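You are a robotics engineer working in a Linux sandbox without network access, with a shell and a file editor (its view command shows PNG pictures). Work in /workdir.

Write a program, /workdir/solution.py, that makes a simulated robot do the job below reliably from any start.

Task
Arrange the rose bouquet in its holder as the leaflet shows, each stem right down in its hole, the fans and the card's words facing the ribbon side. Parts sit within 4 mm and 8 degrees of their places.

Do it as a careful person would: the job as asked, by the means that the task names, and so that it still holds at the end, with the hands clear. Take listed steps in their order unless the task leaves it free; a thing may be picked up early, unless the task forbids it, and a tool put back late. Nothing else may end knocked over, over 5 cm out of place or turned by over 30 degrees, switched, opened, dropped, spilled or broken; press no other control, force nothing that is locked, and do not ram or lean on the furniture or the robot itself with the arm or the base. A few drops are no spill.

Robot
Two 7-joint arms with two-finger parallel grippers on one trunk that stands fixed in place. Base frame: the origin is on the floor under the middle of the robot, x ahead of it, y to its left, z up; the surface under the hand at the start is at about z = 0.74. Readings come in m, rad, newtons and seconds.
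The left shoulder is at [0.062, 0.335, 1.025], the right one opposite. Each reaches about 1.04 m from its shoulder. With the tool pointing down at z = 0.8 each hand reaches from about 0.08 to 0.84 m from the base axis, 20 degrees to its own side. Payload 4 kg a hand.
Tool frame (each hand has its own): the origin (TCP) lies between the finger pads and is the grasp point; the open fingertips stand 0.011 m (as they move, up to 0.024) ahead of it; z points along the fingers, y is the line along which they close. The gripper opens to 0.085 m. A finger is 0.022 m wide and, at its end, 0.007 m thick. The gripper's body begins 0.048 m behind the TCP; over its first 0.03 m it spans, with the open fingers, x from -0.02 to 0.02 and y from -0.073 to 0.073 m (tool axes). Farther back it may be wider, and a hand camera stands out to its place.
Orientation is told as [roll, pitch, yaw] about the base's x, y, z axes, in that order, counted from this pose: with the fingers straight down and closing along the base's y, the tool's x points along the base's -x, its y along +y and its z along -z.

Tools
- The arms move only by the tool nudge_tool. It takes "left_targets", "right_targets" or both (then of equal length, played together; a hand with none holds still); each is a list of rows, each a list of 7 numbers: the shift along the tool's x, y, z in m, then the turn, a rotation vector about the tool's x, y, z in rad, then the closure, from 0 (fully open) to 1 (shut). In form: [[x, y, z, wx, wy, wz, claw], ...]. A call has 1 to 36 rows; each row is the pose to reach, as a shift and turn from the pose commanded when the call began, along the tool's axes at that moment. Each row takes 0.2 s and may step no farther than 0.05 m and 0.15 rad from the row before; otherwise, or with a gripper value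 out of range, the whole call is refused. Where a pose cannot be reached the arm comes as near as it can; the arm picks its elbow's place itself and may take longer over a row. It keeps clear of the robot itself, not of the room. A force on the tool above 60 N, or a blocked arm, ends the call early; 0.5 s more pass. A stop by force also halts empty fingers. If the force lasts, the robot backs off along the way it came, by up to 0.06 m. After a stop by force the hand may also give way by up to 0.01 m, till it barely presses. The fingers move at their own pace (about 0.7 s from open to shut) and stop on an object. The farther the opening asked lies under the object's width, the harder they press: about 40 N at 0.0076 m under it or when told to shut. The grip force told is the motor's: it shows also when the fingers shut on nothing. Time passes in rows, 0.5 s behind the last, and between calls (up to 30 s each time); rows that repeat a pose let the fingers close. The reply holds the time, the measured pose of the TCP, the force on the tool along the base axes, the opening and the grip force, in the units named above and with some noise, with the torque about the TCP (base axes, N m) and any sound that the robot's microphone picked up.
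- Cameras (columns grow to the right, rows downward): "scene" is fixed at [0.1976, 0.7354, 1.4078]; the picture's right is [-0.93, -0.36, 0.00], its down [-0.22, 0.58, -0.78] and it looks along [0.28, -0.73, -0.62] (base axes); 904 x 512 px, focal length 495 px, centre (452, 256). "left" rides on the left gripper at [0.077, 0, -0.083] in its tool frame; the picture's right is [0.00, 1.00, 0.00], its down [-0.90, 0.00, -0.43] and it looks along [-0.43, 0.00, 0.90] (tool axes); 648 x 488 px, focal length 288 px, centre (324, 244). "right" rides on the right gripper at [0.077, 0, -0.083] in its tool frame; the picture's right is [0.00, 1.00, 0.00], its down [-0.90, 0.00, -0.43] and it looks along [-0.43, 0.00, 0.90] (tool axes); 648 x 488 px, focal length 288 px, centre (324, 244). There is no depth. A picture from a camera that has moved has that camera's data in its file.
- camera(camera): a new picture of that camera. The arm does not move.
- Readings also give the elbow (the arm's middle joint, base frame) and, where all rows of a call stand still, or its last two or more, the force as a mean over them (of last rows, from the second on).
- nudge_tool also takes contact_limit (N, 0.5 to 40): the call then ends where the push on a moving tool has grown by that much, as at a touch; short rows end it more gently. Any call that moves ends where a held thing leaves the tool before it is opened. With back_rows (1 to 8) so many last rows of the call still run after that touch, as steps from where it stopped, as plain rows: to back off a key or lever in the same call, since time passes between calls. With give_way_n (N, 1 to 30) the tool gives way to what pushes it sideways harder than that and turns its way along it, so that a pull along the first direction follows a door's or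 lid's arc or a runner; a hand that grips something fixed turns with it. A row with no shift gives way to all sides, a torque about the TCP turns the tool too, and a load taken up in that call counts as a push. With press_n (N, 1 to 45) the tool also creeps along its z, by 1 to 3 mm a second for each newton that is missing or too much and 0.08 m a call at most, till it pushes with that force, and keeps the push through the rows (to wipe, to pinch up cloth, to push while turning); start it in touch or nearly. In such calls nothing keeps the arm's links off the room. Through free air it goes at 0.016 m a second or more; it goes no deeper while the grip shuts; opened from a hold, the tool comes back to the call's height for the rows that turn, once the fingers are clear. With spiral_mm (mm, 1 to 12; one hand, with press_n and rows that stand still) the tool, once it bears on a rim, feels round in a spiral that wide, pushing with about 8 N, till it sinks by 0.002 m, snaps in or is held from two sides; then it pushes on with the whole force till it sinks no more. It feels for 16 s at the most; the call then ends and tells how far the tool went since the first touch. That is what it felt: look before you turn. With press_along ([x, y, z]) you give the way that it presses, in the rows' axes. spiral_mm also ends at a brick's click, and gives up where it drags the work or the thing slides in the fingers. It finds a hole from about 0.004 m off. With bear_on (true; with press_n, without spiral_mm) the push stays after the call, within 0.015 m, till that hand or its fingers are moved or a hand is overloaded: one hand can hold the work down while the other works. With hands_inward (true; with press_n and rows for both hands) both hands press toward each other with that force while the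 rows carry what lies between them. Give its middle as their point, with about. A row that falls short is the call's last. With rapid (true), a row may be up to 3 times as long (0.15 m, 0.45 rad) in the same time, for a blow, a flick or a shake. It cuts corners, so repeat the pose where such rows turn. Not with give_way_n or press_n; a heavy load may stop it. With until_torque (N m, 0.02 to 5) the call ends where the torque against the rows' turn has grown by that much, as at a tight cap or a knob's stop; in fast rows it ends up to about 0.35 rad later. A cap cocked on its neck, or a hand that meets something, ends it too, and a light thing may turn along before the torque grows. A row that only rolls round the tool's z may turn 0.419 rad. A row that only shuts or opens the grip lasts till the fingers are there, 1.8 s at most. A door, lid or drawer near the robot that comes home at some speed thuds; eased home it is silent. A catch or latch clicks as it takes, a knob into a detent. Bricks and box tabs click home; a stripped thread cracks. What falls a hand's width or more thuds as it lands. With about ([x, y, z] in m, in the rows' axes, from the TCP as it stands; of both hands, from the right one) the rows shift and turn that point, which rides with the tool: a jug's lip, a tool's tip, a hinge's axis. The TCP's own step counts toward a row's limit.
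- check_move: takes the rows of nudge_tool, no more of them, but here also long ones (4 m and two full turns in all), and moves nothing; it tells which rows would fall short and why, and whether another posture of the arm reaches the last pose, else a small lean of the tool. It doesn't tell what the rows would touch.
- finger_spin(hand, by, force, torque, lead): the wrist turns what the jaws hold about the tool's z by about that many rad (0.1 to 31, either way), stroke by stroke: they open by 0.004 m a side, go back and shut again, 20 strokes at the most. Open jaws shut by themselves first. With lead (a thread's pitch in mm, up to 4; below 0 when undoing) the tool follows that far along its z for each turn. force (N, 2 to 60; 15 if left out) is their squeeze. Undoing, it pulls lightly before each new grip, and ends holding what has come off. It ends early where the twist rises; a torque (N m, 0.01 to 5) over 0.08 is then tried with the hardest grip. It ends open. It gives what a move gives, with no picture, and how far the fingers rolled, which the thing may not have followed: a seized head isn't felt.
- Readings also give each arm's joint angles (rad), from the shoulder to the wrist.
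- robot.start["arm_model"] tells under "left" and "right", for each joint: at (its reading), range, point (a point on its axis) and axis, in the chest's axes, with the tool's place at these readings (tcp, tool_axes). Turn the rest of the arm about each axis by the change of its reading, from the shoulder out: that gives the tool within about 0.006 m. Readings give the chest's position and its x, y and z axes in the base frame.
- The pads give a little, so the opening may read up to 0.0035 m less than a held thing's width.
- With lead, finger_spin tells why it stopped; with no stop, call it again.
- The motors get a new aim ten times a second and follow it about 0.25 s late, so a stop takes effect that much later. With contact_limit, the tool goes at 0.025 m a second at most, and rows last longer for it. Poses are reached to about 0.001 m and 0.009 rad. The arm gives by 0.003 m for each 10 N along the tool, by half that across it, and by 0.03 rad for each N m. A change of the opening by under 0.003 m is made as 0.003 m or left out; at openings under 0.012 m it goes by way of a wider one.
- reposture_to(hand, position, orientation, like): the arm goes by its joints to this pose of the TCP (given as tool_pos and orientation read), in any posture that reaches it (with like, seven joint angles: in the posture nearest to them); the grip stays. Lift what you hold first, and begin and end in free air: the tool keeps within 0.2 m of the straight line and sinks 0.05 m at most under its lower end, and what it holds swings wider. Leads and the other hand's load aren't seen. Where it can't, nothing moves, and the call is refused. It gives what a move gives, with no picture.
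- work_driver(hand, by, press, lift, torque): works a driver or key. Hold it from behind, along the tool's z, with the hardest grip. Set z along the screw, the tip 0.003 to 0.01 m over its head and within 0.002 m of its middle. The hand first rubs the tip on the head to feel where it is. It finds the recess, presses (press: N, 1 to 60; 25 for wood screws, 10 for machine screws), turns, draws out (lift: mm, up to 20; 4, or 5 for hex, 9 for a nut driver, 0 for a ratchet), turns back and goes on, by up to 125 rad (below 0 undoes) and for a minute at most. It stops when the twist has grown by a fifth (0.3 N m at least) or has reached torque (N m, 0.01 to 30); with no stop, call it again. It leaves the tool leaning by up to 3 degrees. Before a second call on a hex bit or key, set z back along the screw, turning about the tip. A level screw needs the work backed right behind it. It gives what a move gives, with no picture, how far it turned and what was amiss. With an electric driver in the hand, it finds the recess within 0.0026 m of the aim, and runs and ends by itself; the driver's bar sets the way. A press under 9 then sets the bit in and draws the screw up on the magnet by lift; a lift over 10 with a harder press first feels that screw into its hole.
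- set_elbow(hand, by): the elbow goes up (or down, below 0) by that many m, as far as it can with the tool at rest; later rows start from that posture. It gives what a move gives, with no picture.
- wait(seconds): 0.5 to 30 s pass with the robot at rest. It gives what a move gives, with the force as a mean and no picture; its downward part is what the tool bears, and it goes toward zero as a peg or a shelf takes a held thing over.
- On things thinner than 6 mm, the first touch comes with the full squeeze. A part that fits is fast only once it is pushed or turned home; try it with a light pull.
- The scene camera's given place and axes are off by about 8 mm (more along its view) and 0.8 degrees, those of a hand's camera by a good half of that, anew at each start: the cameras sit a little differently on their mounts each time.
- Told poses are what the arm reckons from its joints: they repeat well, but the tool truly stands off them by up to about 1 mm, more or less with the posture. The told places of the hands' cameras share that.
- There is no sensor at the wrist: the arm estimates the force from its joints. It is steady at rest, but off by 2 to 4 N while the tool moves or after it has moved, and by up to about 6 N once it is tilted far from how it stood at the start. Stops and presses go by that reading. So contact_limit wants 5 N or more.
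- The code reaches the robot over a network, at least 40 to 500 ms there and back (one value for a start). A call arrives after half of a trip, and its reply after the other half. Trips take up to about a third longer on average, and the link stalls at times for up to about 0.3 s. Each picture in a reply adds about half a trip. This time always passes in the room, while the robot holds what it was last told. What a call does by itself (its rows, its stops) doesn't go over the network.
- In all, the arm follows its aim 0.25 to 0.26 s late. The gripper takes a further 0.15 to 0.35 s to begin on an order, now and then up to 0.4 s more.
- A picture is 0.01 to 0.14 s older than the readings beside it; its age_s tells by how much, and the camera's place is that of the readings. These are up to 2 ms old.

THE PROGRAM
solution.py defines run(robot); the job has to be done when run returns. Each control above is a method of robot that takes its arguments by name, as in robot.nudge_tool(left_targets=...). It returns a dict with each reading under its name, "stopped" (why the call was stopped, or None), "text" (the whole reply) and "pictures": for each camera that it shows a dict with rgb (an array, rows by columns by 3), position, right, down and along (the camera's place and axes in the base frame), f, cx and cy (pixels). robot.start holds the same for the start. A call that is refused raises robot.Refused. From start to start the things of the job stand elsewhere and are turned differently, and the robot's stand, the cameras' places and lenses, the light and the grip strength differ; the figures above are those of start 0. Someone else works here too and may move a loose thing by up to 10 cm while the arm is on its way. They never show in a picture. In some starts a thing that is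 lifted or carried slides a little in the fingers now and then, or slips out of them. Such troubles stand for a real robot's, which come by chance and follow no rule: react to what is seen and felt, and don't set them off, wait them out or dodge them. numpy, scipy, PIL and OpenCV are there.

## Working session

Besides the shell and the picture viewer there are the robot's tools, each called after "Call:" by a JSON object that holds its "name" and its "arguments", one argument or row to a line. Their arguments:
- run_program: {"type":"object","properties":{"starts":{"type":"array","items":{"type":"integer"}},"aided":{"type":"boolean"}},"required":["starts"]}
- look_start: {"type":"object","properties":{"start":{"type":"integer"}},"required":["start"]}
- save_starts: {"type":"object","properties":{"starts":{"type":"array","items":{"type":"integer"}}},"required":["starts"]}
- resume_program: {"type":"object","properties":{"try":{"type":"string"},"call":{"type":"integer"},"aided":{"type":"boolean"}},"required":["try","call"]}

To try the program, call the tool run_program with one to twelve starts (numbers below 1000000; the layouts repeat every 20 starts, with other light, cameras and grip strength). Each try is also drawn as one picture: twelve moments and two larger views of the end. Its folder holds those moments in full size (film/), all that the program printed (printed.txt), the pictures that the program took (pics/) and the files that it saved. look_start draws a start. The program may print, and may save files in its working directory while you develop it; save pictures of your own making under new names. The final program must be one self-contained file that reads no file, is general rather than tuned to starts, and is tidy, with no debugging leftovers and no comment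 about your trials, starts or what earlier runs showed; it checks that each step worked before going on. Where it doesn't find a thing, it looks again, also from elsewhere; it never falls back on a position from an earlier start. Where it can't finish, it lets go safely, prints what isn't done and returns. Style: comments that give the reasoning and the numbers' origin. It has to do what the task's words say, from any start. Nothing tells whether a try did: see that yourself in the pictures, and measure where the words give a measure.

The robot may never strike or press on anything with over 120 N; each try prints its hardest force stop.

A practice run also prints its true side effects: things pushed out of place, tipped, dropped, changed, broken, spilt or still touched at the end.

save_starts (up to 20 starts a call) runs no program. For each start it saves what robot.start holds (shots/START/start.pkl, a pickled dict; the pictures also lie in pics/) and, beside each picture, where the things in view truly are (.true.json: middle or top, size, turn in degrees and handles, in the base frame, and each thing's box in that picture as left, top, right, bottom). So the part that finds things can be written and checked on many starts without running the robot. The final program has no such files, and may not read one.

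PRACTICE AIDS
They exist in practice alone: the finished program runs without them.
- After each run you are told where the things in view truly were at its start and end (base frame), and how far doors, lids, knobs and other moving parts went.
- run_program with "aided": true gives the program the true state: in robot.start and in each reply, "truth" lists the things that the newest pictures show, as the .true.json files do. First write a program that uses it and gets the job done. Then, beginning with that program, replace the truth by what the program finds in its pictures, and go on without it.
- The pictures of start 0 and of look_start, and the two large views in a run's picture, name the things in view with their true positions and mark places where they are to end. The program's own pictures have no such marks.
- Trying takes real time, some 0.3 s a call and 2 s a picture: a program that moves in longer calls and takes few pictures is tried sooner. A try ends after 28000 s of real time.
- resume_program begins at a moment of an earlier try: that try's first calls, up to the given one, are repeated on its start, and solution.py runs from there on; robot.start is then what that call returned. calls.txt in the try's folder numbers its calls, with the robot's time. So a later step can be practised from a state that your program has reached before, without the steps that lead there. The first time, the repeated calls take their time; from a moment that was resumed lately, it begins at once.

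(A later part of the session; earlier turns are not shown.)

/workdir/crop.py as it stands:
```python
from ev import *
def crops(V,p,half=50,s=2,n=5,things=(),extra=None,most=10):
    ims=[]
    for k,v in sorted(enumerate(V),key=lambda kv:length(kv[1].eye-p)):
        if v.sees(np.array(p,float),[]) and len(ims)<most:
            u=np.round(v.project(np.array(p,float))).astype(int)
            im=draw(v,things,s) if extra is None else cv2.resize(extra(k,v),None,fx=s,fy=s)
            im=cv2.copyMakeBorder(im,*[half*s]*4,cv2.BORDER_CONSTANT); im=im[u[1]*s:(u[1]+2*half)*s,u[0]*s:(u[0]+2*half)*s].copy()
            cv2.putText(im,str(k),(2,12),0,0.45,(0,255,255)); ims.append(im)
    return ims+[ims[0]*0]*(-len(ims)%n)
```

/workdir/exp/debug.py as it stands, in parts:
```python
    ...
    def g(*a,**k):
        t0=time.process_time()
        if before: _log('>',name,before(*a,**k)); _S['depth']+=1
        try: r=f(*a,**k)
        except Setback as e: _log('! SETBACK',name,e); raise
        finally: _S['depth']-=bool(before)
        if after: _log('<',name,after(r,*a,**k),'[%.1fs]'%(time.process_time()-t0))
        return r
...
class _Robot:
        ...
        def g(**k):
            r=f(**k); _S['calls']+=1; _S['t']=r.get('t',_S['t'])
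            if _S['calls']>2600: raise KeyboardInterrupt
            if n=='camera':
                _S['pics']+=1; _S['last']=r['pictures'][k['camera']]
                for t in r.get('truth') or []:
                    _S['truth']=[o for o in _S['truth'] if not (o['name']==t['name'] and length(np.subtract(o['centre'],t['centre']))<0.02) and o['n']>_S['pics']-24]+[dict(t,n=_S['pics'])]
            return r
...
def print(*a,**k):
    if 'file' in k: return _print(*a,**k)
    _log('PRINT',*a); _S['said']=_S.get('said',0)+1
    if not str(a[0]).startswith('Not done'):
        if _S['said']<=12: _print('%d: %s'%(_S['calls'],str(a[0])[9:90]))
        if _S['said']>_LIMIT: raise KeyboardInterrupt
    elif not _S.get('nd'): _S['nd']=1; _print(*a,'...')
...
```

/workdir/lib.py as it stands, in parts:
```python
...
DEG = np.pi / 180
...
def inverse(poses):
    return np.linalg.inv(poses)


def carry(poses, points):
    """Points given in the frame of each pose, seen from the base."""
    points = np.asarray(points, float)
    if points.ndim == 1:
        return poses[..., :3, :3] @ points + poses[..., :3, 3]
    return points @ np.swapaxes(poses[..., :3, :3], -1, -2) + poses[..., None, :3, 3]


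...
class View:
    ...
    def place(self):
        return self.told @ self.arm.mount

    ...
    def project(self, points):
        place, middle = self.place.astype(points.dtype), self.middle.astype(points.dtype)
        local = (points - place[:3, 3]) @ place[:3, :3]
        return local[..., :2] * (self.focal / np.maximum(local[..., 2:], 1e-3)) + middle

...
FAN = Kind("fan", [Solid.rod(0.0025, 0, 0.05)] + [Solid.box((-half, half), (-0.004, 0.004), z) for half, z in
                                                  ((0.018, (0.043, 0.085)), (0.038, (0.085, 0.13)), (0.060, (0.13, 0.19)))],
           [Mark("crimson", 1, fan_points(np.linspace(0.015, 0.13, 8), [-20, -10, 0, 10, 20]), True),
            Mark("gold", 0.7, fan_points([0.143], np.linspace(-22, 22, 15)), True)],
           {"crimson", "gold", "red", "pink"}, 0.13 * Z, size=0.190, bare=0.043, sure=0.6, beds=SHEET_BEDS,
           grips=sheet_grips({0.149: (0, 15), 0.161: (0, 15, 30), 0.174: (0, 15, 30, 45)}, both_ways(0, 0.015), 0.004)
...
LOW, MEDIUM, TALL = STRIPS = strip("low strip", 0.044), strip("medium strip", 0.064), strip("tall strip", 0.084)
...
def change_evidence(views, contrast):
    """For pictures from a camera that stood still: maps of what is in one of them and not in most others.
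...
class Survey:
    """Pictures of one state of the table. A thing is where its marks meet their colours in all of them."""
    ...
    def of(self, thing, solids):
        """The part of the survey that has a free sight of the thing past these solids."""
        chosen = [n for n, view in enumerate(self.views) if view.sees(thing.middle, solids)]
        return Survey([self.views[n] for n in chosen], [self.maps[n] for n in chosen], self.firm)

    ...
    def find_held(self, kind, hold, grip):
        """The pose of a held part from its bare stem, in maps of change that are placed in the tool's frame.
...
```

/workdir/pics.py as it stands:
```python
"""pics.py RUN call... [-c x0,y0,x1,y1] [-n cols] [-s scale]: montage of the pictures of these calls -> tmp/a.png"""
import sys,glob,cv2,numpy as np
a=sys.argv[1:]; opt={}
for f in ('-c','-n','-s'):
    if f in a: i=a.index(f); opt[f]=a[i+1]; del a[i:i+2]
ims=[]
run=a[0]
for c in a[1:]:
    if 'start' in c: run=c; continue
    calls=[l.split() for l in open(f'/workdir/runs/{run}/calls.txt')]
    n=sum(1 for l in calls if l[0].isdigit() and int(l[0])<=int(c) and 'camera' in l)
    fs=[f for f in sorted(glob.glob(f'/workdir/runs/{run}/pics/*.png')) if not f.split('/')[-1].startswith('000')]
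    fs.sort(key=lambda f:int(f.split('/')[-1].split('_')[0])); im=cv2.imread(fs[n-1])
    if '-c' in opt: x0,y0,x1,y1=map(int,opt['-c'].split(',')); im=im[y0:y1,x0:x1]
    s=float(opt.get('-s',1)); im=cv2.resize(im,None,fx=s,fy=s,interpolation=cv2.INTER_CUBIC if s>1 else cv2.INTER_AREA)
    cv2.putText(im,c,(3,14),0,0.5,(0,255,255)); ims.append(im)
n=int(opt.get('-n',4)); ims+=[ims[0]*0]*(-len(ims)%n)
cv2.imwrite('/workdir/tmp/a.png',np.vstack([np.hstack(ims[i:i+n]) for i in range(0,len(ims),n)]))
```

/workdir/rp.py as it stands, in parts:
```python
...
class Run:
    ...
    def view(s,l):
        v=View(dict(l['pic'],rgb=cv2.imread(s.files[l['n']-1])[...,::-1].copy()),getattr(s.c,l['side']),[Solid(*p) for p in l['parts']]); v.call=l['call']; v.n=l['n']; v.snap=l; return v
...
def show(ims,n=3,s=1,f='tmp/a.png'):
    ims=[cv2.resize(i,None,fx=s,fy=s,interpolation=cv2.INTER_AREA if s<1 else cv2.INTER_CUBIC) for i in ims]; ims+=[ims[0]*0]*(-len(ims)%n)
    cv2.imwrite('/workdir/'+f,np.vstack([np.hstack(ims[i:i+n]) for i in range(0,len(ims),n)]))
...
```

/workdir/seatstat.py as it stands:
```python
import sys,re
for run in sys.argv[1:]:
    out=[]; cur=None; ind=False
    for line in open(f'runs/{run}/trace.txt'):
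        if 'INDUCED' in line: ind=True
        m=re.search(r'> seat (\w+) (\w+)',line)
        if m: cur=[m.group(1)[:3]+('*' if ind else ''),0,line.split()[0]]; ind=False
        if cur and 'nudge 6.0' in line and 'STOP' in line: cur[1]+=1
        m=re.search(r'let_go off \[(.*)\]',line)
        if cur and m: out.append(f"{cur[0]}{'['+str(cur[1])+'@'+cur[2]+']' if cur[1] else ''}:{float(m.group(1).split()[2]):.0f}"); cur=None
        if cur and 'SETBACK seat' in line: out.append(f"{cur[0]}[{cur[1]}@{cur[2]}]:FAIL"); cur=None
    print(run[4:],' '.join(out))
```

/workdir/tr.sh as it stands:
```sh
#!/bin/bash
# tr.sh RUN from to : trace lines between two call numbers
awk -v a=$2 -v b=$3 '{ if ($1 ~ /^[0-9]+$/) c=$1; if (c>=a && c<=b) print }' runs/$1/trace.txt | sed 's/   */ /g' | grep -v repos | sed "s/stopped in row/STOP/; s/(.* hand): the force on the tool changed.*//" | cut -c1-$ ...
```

View /workdir/tmp/a.png

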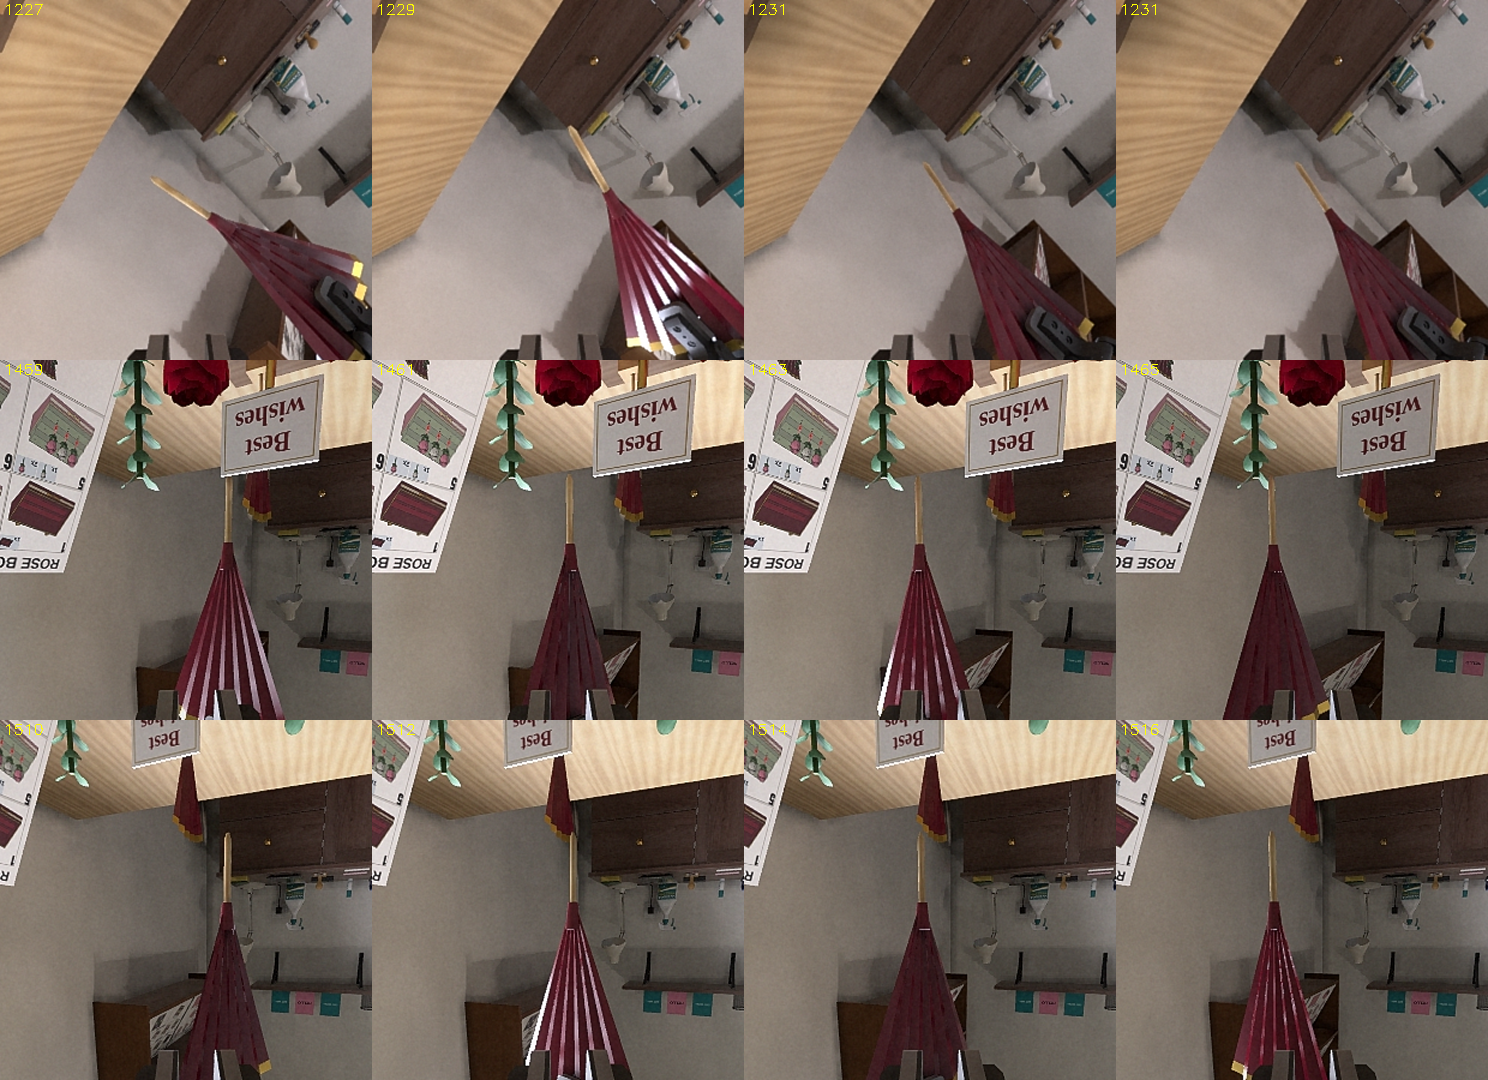

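```bash
cd /workdir && cat > tmp/g1.py <<'EOF'
import sys; sys.path.insert(0,'/workdir')
from crop import *
r=Run(sys.argv[1]); ims=[]
for call in map(int,sys.argv[2:]):
    l=r.get('gauge',call); V=r.of(l)
    for v,t in zip(V,l['told']): v.told=t
    kind=KINDS[l['kind']]; grip=min(kind.grips,key=lambda g:np.abs(g.place-l['grip']).sum())
    maps=change_evidence(V,0.27 if kind is FAN else 0.45)
    S=Survey(V,maps); f=S.find_held(kind,l['hold'],grip)
    d=grip.place@f.place; print(call,f.score,(d[:3,3]*1e3).round(1),(d[:2,2]/DEG).round(1),grip.place[:3,3], V[0].middle)
    for v,m in zip(V,maps):
        v.middle=np.array([323.5,243.5])
        im=np.dstack([m['crimson']//2,m['change'],m['change']]).copy()
        for pl,c in ((l['hold'],(255,0,0)),(f.place,(0,0,255))):
            for p in v.project(carry(pl,np.outer([0,0.02,0.043],Z))): cv2.circle(im,tuple(np.round(p).astype(int)),2,c,-1)
        ims.append(im[0:300,170:480])
show(ims,4,1.2)
EOF
python3 tmp/g1.py 025_start129 1465 1516; ./tr.sh 025_start129 1425 1446 170;
```

```text
1465 -0.0 [ 48.9 -16.6  32.9] [-32.6  24.9] [0.     0.     0.1625] [329.4988 243.6223]
1516 -0.0 [-60.7  11.3  61.4] [ 29.3 -11.8] [0.     0.     0.1625] [329.4996 243.5659]
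1433 2583.4 > take_stock pics [1427, 1430, 1433]
1433 2583.4 < take_stock 2 loose
 fan@[0.603 0.345 0.843] t3 s0.88
 fan@[0.565 0.452 0.843] t2 s0.78 [0.1s]
1433 2583.4 > choose 2
1433 2583.4 < choose left fan@[0.603 0.345 0.843] t3 s0.88 slant 0 w0.004 cost 0.5 -> fan in socket 1 [0.7s]
1433 2583.4 > pick fan [0.5995 0.3424 0.9105]
1434 2585.7 l nudge [0.6129 0.3246 1.042 ] F [-1. 1.7 0.7] w16.3 g0 
1440 2590.1 < still_there True 0.00 fan@[0.603 0.345 0.843] t3 s0.88 [0.1s]
1441 2593.5 l nudge 6.0 [0.5986 0.3424 0.9217] F [-0.7 0.3 1.5] w16.3 g0 
1442 2595.7 l nudge 6.0 [0.5995 0.3422 0.9112] F [-0.6 1.4 1.7] w16.3 g0 
1444 2598.5 l nudge [0.5992 0.3422 0.9109] F [-1.1 0.6 0.9] w4.2 g32 
1445 2602.3 > gauge_stem 
```

View /workdir/tmp/a.png

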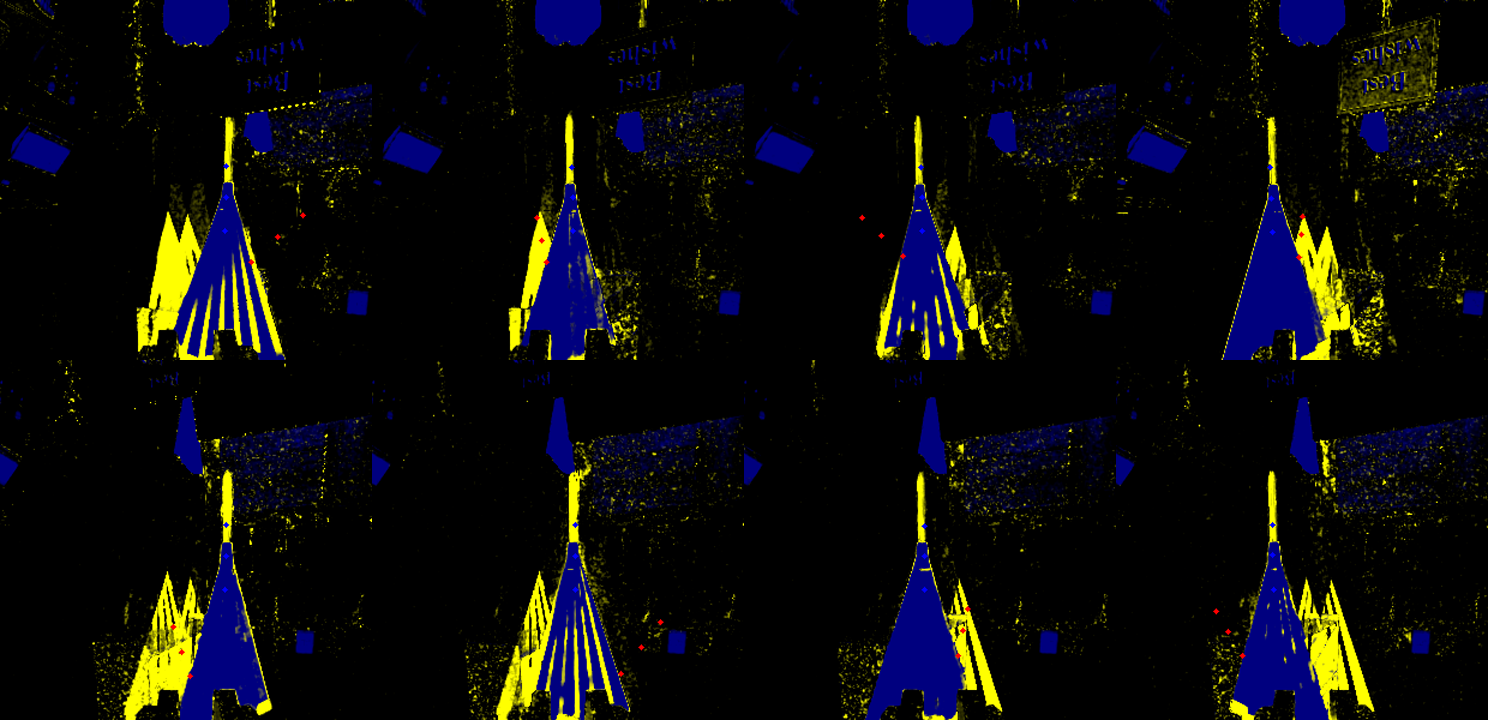

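```bash
cd /workdir && ./tr.sh 025_start127 95 330 170 | grep -v "wait" | head -120; python3 pics.py 025_start127 138 139 152 153 227 238 -n 3 -s 0.8
```

```text
 100 127.3 > take_stock pics [91, 94, 97, 100]
 100 127.3 < take_stock 17 loose
 NEW mediu@[0.413 0.197 0.78 ] t0 s0.91 err[ 1.1 0.8 -0.4] tt0
 NEW low s@[0.319 0.17 0.769] t0 s0.93 err[ 0.9 0.9 -0.9] tt0 [0.1s]
 100 127.3 > choose 1
 100 127.3 < choose left low s@[0.319 0.17 0.769] t0 s0.93 err[ 0.9 0.9 -0.9] tt0 slant -15 w0.044 cost 0.5 -> low strip [1.1s]
 100 127.3 > pick low strip [0.3191 0.1673 0.8009]
 101 130.5 l nudge [0.3028 0.1892 0.9538] F [0.6 1.1 1.5] w54.5 g0 
 109 140.6 < still_there True 0.96 low s@[0.319 0.17 0.769] t0 s0.93 err[ 0.9 0.9 -0.9] tt0 [0.1s]
 110 144.2 l nudge 6.0 [0.3188 0.1642 0.8128] F [-0.2 2.1 0.8] w54.5 g0 
 111 146.4 l nudge 6.0 [0.3187 0.1673 0.8004] F [-0.5 0.5 1.1] w54.5 g0 
 113 148.9 l nudge [0.3192 0.167 0.8018] F [-0.6 1.4 4.2] w26.7 g22 
 115 152.5 < gauge_strip tip [ 2.1 0. -2.7] tilt [-1.2 0. ] low s@[0.319 0.173 0.836] t1 s0.00 err[ 0.6 2.7 -3.1] tt0 [0.2s]
 115 152.5 > seat low strip goal [ 0.4729 -0.0132 0.79 ]
 120 157.4 < follow holder moved False 0.47 pics [120] [0.0s]
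 121 157.4 < gauge_strip tip [ 2.5 0. -3.1] tilt [-1.5 0. ] low s@[ 0.472 -0.015 0.866] t0 s0.00 err[-2.4 0.5 -2.7] tt1 [0.2s]
 122 161.4 l nudge 6.0 [ 0.478 -0.0141 0.847 ] F [-1.7 1.7 -0.2] w26.7 g22 
 123 162.4 l nudge 6.0 [ 0.478 -0.0141 0.8472] F [-1.7 1.7 -0.2] w26.7 g22 
 125 169.7 l nudge 6.0 [ 0.4768 -0.0145 0.818 ] F [-1.2 0. 1.1] w26.7 g22 STOP 28 
 127 172.0 < gauge_strip tip [ 8.3 0. -6. ] tilt [6.3 0. ] low s@[ 0.47 -0.013 0.809] t8 s0.00 err[-6.6 2.3 -6.5] tt10 [0.1s]
 129 179.9 l nudge 6.0 [ 0.4864 -0.0165 0.8175] F [-3.1 0.4 2.3] w26.7 g22 STOP 30 
 131 182.3 < gauge_strip tip [12.4 0. -8.1] tilt [15. 0.] low s@[ 0.474 -0.013 0.811] t9 s0.00 err[-10.1 3. -7.5] tt11 [0.2s]
 133 188.3 l nudge 6.0 [ 0.4916 -0.0171 0.8279] F [-2.1 1.8 0.4] w26.7 g22 STOP 20 
 135 190.1 < gauge_strip tip [14.8 0. -9.1] tilt [17.5 0. ] low s@[ 0.471 -0.011 0.812] t2 s0.00 err[-12.7 3.6 -6.1] tt4 [0.2s]
 137 197.6 l nudge 6.0 [ 0.4929 -0.0199 0.8161] F [-0.9 0.9 2. ] w26.7 g21 STOP 29 
 139 200.0 ! SETBACK gauge_strip the holes of the low strip are not to be seen in the hand
 139 200.0 ! SETBACK seat the holes of the low strip are not to be seen in the hand
 139 200.0 PRINT Setback: the holes of the low strip are not to be seen in the hand
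 139 200.0 > inspect left
 151 213.5 < follow holder moved False 0.68 pics [142, 145, 151] [0.1s]
 151 213.5 < measure_holes holde@[ 0.457 -0.068 0.775] t0 s0.52 err[ 1.1 0.8 -0. ] tt0 15:[ 0.4 -0. ] 16:[-0.4 -0. ] [0.1s]
 152 213.5 ! SETBACK gauge_strip the holes of the low strip are not to be seen in the hand
 152 213.5 PRINT Setback: the holes of the low strip are not to be seen in the hand
 153 213.5 ! SETBACK gauge_strip the holes of the low strip are not to be seen in the hand
 153 213.5 PRINT Setback: the holes of the low strip are not to be seen in the hand
 154 213.5 ! SETBACK gauge_strip the holes of the low strip are not to be seen in the hand
 154 213.5 PRINT Setback: the holes of the low strip are not to be seen in the hand
 154 213.5 > lay_down 
 164 232.8 l nudge 6.0 [0.523 0.5631 0.8177] F [-1.3 -0.8 0. ] w26.7 g22 
 165 236.0 l nudge 6.0 [0.523 0.5628 0.7982] F [-1.3 -1.2 3. ] w26.7 g22 
 165 236.0 > let_go off [ 0.2 0.2 -0.6] mm
 166 237.5 l nudge [0.5231 0.5625 0.7965] F [-2.5 -2.6 0. ] w50.4 g0 
 167 240.3 < lay_down low s@[0.521 0.54 0.762] t0 s1.00 [2.1s]
 167 240.3 > choose 1
 167 240.3 < choose left low s@[0.521 0.54 0.762] t0 s1.00 slant 0 w0.044 cost 0.2 -> low strip [0.8s]
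 167 240.3 > look_closely left low s@[0.521 0.54 0.762] t0 s1.00
 182 257.1 > take_stock pics [170, 173, 176, 182]
 182 257.1 < take_stock 17 loose
 NEW low s@[0.523 0.556 0.761] t0 s0.93 err[ 0.7 0.9 -0.5] tt0 [0.1s]
 182 257.1 > choose 1
 182 257.1 < choose left low s@[0.523 0.556 0.761] t0 s0.93 err[ 0.7 0.9 -0.5] tt0 slant 0 w0.044 cost 0.2 -> low strip [0.8s]
 182 257.1 > pick low strip [0.5227 0.5558 0.7912]
 183 259.5 l nudge [0.4666 0.5623 0.9379] F [-0.7 0.7 1.3] w54.5 g0 
 194 271.3 < still_there True 0.99 low s@[0.523 0.556 0.761] t0 s0.93 err[ 0.7 0.9 -0.5] tt0 [0.0s]
 195 274.6 l nudge 6.0 [0.5223 0.5554 0.8027] F [0.1 0.5 0.1] w54.5 g0 
 196 276.8 l nudge 6.0 [0.523 0.556 0.7915] F [-0.2 1.6 -0.5] w54.5 g0 
 198 280.0 l nudge [0.5235 0.5557 0.7923] F [-1. 0.2 1.9] w26.5 g23 
 200 283.8 < gauge_strip tip [ 0.2 0. -1.6] tilt [-0.4 0. ] low s@[0.523 0.556 0.83 ] t0 s0.00 err[ 0.5 0.2 -0.6] tt0 [0.1s]
 200 283.8 > seat low strip goal [ 0.4729 -0.0134 0.79 ]
 205 291.4 < follow holder moved False 0.45 pics [205] [0.0s]
 206 291.4 < gauge_strip tip [ 1.5 0. -3.2] tilt [-1.2 0. ] low s@[ 0.469 -0.014 0.867] t1 s0.00 err[-1.7 0.2 -2.3] tt0 [0.1s]
 207 295.3 l nudge 6.0 [ 0.4742 -0.0133 0.8449] F [-0.6 -0.4 1.2] w26.5 g22 
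 208 296.3 l nudge 6.0 [ 0.4743 -0.0134 0.8452] F [-0.7 -0.5 1.3] w26.5 g22 
 210 303.5 l nudge 6.0 [ 0.4745 -0.0132 0.8163] F [ 0.2 -0.1 2.8] w26.5 g23 STOP 27 
 212 305.8 < gauge_strip tip [ 4.8 0. -5.4] tilt [6.7 0. ] low s@[ 0.473 -0.014 0.81 ] t8 s0.00 err[-2.9 1.3 -5.1] tt10 [0.1s]
 214 313.5 l nudge 6.0 [ 0.4808 -0.0146 0.816 ] F [-0.1 -0.1 0.7] w26.5 g23 STOP 29 
 216 316.1 < gauge_strip tip [ 8.1 0. -7.2] tilt [14.5 0. ] low s@[ 0.474 -0.013 0.811] t8 s0.00 err[-5. 1.4 -6.1] tt10 [0.2s]
 218 324.1 l nudge 6.0 [ 0.4842 -0.0154 0.8151] F [-1. -0.8 1.3] w26.5 g22 STOP 30 
 220 326.4 < gauge_strip tip [ 12.6 0. -10.5] tilt [21.9 0. ] low s@[ 0.472 -0.012 0.81 ] t8 s0.00 err[-8.4 3. -7.1] tt10 [0.2s]
 222 332.6 l nudge 6.0 [ 0.4899 -0.0187 0.8252] F [-0.1 1.2 1. ] w26.5 g22 STOP 21 
 224 334.6 < gauge_strip tip [11.5 0. -8.8] tilt [24.7 0. ] low s@[ 0.474 -0.014 0.813] t3 s0.00 err[-7.9 2.1 -4.6] tt4 [0.2s]
 226 342.3 l nudge 6.0 [ 0.4897 -0.0198 0.8142] F [-1. 2.2 -0.2] w26.5 g23 STOP 29 
 228 347.9 ! SETBACK seat the low strip did not go down
 228 347.9 PRINT Setback: the low strip did not go down
 228 347.9 > inspect left
 237 359.3 < follow holder moved False 0.75 pics [231, 234, 237] [0.1s]
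 237 359.3 < measure_holes holde@[ 0.457 -0.068 0.775] t0 s0.52 err[ 1. 0.9 -0. ] tt0 15:[ 0.3 -0. ] 16:[-0.3 -0. ] [0.1s]
 238 359.3 ! SETBACK gauge_strip the holes of the low strip are not to be seen in the hand
 238 359.3 PRINT Setback: the holes of the low strip are not to be seen in the hand
 239 359.3 ! SETBACK gauge_strip the holes of the low strip are not to be seen in the hand
 239 359.3 PRINT Setback: the holes of the low strip are not to be seen in the hand
 240 359.3 ! SETBACK gauge_strip the holes of the low strip are not to be seen in the hand
 240 359.3 PRINT Setback: the holes of the low strip are not to be seen in the hand
 240 359.3 > lay_down 
 245 371.4 l nudge 6.0 [0.5347 0.5482 0.8142] F [ 0.1 -1. 0.1] w26.7 g23 
 246 374.6 l nudge 6.0 [0.537 0.5474 0.7949] F [-1.6 0.9 3.1] w26.5 g23 
 246 374.6 > let_go off [ 0.5 -0.1 -1. ] mm
 247 376.4 l nudge [0.5368 0.5473 0.794 ] F [-1.5 0.1 1. ] w50.0 g0 
 248 379.4 < lay_down low s@[0.521 0.54 0.762] t0 s1.00 err[ -1.4 -14.7 -0. ] tt0 [2.2s]
 248 379.4 > choose 1
 248 379.4 < choose left low s@[0.521 0.54 0.762] t0 s1.00 err[ -1.4 -14.7 -0. ] tt0 slant 0 w0.044 cost 0.1 -> low strip [0.9s]
 248 379.4 > look_closely left low s@[0.521 0.54 0.762] t0 s1.00 err[ -1.4 -14.7 -0. ] tt0
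 260 393.7 > take_stock pics [251, 254, 257, 260]
 260 393.7 < take_stock 17 loose
 NEW low s@[0.529 0.544 0.761] t0 s0.93 err[ 0.1 1.5 -0.6] tt0 [0.1s]
 260 393.7 > choose 1
 260 393.7 < choose left low s@[0.529 0.544 0.761] t0 s0.93 err[ 0.1 1.5 -0.6] tt0 slant 0 w0.044 cost 0.1 -> low strip [0.9s]
 260 393.7 > pick low strip [0.529 0.5445 0.7911]
 261 396.1 l nudge [0.4657 0.5628 0.9379] F [ 0.1 -2.1 0.5] w54.0 g0 
 267 402.9 < still_there True 0.99 low s@[0.529 0.544 0.761] t0 s0.93 err[ 0.1 1.5 -0.6] tt0 [0.0s]
 268 406.2 l nudge 6.0 [0.5288 0.5448 0.8038] F [-1.2 1.2 0.9] w54.0 g0 
 269 408.7 l nudge 6.0 [0.5291 0.544 0.791 ] F [-0.3 1.7 0.5] w54.0 g0 
 271 411.8 l nudge [0.5287 0.5443 0.7922] F [-1.2 -0.9 3.8] w26.5 g24 
 273 415.6 < gauge_strip tip [ 0.9 0. -2.2] tilt [-0.6 0. ] low s@[0.528 0.543 0.829] t0 s0.00 err[-0. 0.2 -1.9] tt0 [0.1s]
 273 415.6 > seat low strip goal [ 0.4727 -0.0133 0.79 ]
 278 422.6 < follow holder moved False 0.46 pics [278] [0.0s]
 279 422.6 < gauge_strip tip [ 1.5 0. -3.4] tilt [-1.3 0. ] low s@[ 0.469 -0.013 0.866] t1 s0.00 err[-0.6 0.3 -3. ] tt0 [0.1s]
 280 426.5 l nudge 6.0 [ 0.4743 -0.013 0.8445] F [-0.4 0.3 0.8] w26.5 g24 
 281 427.5 l nudge 6.0 [ 0.4736 -0.014 0.8463] F [-1.3 0.1 0.8] w26.5 g24 
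 283 435.9 l nudge 6.0 [ 0.4737 -0.0133 0.8062] F [ 0.5 1.1 -1.5] w26.5 g24 
 284 438.0 l nudge 7.0 [ 0.4743 -0.0134 0.7984] F [-0.2 0.3 1.3] w26.5 g24 STOP 7 
 285 438.9 > let_go off [ 0.9 -0.1 -0.7] mm
 286 440.7 l nudge [ 0.4744 -0.0136 0.7992] F [0.5 0.6 1.3] w50.0 g0 
 287 443.7 > choose 1
 287 443.7 < choose left mediu@[0.413 0.197 0.78 ] t0 s0.91 err[ 1.1 0.8 -0.4] tt0 slant 0 w0.044 cost 0.1 -> medium strip [0.9s]
 287 443.7 > inspect left
 296 455.6 < follow holder moved False 0.79 pics [290, 293, 296] [0.1s]
 296 455.6 < measure_holes holde@[ 0.457 -0.068 0.775] t0 s0.52 err[ 1.4 0.6 -0. ] tt0 3:[-1.2 -0.7] 4:[-1.3 -0.7] 5:[-1.5 -0.6] 15:[0.2 0. ] 16:[-0.2 0. ] [0.1s]
 296 455.6 > look_closely left mediu@[0.413 0.197 0.78 ] t0 s0.91 err[ 1.1 0.8 -0.4] tt0
 311 471.3 > take_stock pics [302, 305, 308, 311]
```

```bash
cd /workdir && python3 pics.py 025_start127 115 121 127 131 200 206 212 220 273 279 139 238 -n 4 -s 0.6
```

```text
(no output)
```

View /workdir/tmp/a.png

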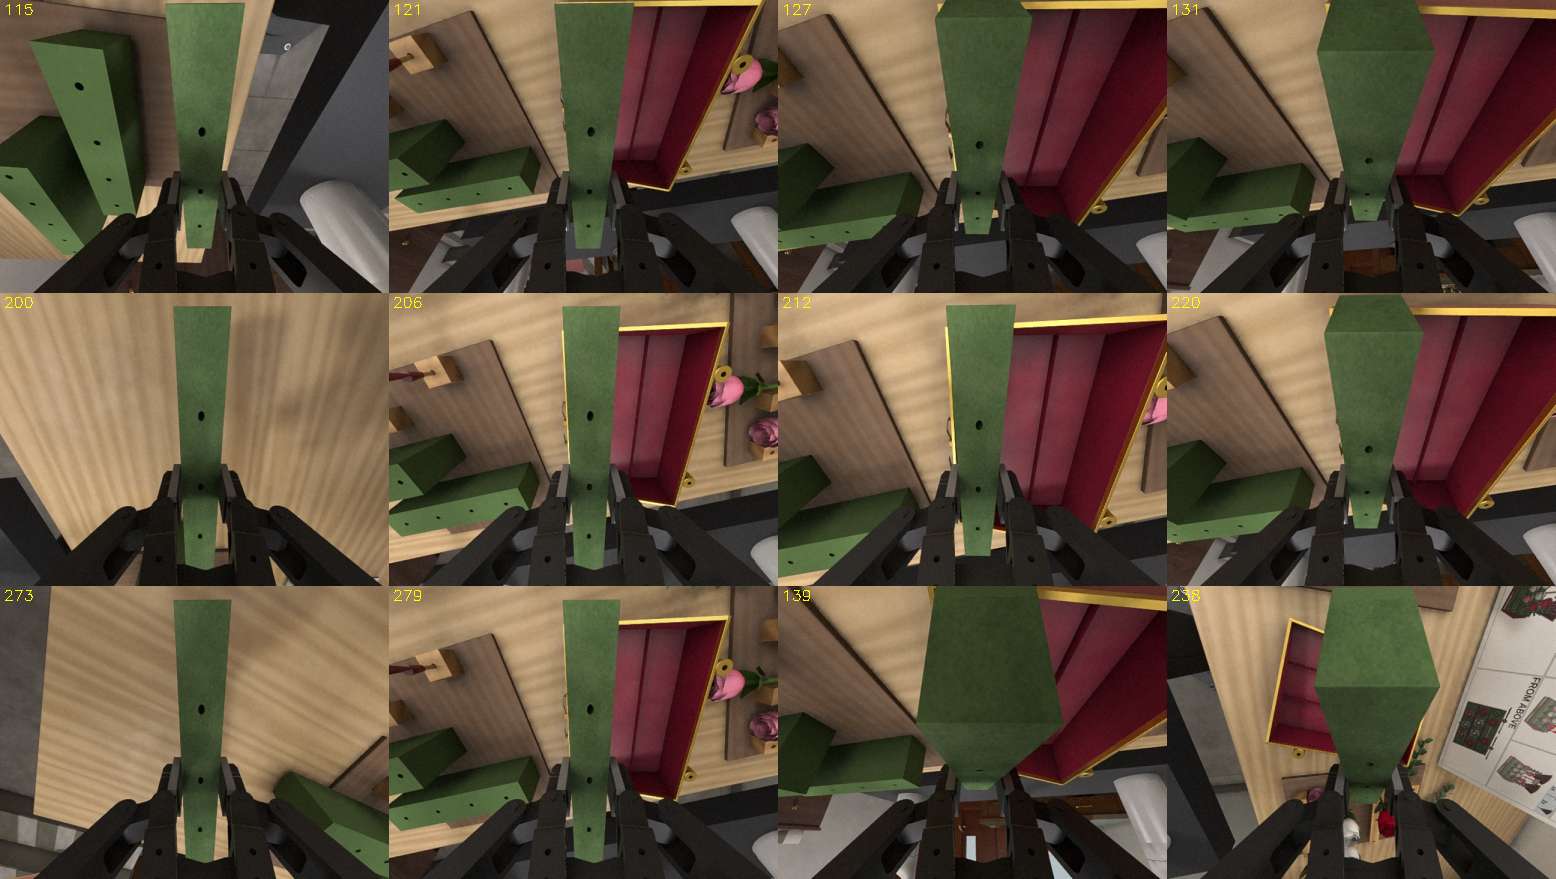

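```bash
cd /workdir
cat > tmp/s1.py <<'EOF'
import sys,re,glob,pickle; sys.path.insert(0,'/workdir')
from crop import *
out=[]
for d in sorted(glob.glob('runs/02[2345]_start*')):
    name=d.split('/')[-1]
    try: r=Run(name)
    except Exception as e: print(name,e); continue
    n=0; grip=None
    for line in open(d+'/trace.txt'):
        m=re.search(r'< choose \w+ (low s|mediu|tall ).* slant (-?\d+)',line)
        if m: slant=int(m[2]); n=0
        m=re.match(r' *(\d+) .*< gauge_strip tip \[(.*?)\] tilt \[(.*?)\] (low s|mediu|tall )',line)
        if m:
            call=int(m[1]); l=r.snaps[call]; v=r.view(l); tool=l['tools'][l['side']]
            kind={'low s':LOW,'mediu':MEDIUM,'tall ':TALL}[m[4]]
            tr=[t for t in l['truth'] if t['name'].startswith(kind.name.split()[0]) and t['n']==l['n']]
            if not tr: continue
            out.append(dict(name=name,call=call,kind=kind.name,rgb=v.rgb,told=inverse(tool)@v.told,mount=l['mount'],focal=v.focal,middle=v.middle,tool=tool,truth=tr[0],slant=slant,n=n,tip=np.array(m[2].split(),float),tilt=np.array(m[3].split(),float))); n+=1
pickle.dump(out,open('tmp/strips.pkl','wb')); print(len(out)); print(out[0]['truth'])
EOF
python3 tmp/s1.py; python3 seatstat.py $(cd runs; ls -d 02[345]_start*) 2>&1 | tail -30
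```

```text
171
{'name': 'low foam strip', 'centre': [0.404, 0.218, 0.84], 'size': [0.208, 0.044, 0.044], 'yaw': -98.0, 'tilt': 0, 'foot_top_z': [0.817, 0.862], 'n': 29}
start110 low:-1 med:0 tal:-0 pin:-1 pin:-1 whi*:-1 red*:-2 whi*:-1 whi:-2 red:-0 red:-0 red:-1 euc:-4 euc*:1 car:-2 fan*:-2 fan:1 fan:-4
start111 low:-1 med:-2 tal:-2 pin*:-0 pin:0 whi*:0 red*:-4 whi:-4 whi:-1 red*:0 euc:2 red:-2 red:-0 euc[0@971]:FAIL euc:-4 euc:1 euc*:-6 car:5 fan*:-3 fan*:1 fan*:4 fan:1 fan:1 fan:1 fan:1 fan*:1 fan*:1 fan*:1 fan:1 fan:1 fan:1 fan:1 fan:1 fan:8 fan:1 fan:1 fan*:1 fan:5 fan:1 fan:1 fan:1 fan*[0@2614]:FAIL fan:2 fan*:1 fan:1 fan*:1 fan:1 fan:1 fan:5 fan*:1 fan:1 fan:1 fan[0@3250]:FAIL
start112 low:0 med:-0 tal:-0 pin:-0 whi:-0 pin*:0 red:-2 red:-2 whi:-2 whi*:-2 red*:13 red*[0@1069]:FAIL red:1 red:-2 euc*:9 euc:2 euc:-0 car:1 car:4 fan:-2 fan*:4 fan:-3
start113 low:1 med:2 tal:0 pin:-1 whi*:0 pin*:-0 red:-2 red*:18 red:-2 whi:-2 whi:-1 red:-4 red:-5 euc:-2 euc:1
start114 low:0 med:-0 tal:0 pin*:0 whi*:1 pin:1 pin:0 red*:-1 red:-0 whi:0 whi*:-0 red:-4 red*:13 red[0@1380]:FAIL red:-2 euc*:1 euc:2 euc[0@1697]:FAIL euc[0@1731]:FAIL euc:-6
start115 low:1 med:5 tal:1 pin*:-3 whi*:0 pin*:0 red:-1 red:-3 whi:-1 whi:-1 red:-3 red[0@1381]:FAIL red:-3 euc*:1 euc:1 euc*:14
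start116 low:-1 med:-0 tal:-2 pin:-1 whi:-0 pin:-1 red:-2 red:-2 whi:-1 whi:2 red:-4 red:-2 euc:-10 euc:4 euc:-3 car:-2 fan:-3 fan:-2
start117 low:0 med:0 tal:1 pin:1 whi:0 pin:0 whi:0 whi:-1 red:-2 red:-1 red:-3 red:-3 euc:7 euc:2 euc:-4 car[0@1361]:FAIL car:0 fan:-4 fan:-3
start118 low:1 med:11 tal:1 pin:-0 whi:0 pin:-3 red:-1 red:-1 whi:-2 whi:-1 red:0 red:-6 euc:6 euc:0 euc:-6 car:-5 fan:-2 fan:-4
start119 low:-0 med:-0 tal:0 pin:-0 whi:-0 pin:-10 red:-1 red:-2 whi:-4 whi:0 red:-1 red:-2 euc:-4 euc:2 euc:-4 car:-4 fan:-4
start121 low:0 med:0 tal:-0 pin:-1 pin:-1 whi:1 red:-2 red:-1 whi*:-1 whi:-1 red:-2 red:-4 euc:6 euc:0 euc:-2
start123 low:1 med:-0 tal:0 pin*:0 whi:-3 pin:1 red*:-2 red:-0 whi:-1 whi*:-4 red:-0 red:-2 euc:4 euc:7 car*:0 car:-4 fan*:-4
start124 low:4 med:2 tal:1 pin:1 whi:1 pin:1 red:-1 red:-3 whi:0 whi:1 red:0 red:-0 euc:-2 euc:8 car:0 fan:-4
start125 low:2 med:-0 tal:0 pin:1 whi:0 pin:0 red:-1 red:-3 whi:-4 whi:-1 red:-4 red:-1 euc:-1 euc:2 euc:-1 car:-1 fan:-4 fan:-4
start126 low:2 med:2 tal:1 pin:-3 whi:-1 pin:2 red:-1 red:-5 whi:1 whi:-1 red:-5 red:-0 euc:6 euc:4 car:-5 fan:-3 fan:2
start127 low[0@115]:FAIL low[0@200]:FAIL low:-1 med:-0 tal:1 whi:1 pin:-0 whi:1 whi:1 red:1 red:1 pin:-0 red:-2 whi:-2 whi:-2 red:-2 red:-4 red:-1 euc:9 euc:0 euc:-2 car:-2 fan:-5 fan:-4
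start128 low:9 med:1 tal:1 pin:-0 whi:-4 pin:1 red:-2 red:-1 whi:0 whi:-2 red:-4 red:-2 euc:-2 euc:-9 car:-1 fan:-3 fan:-3
start129 low:-0 med:0 tal:0 whi:-1 pin:1 pin:1 pin:-0 red:-0 whi:-4 whi:-1 red:-1 red:-4 red:-6 euc:-2 euc[0@1270]:FAIL euc:7 car:-5 fan:-4 fan:5 fan:-3
```

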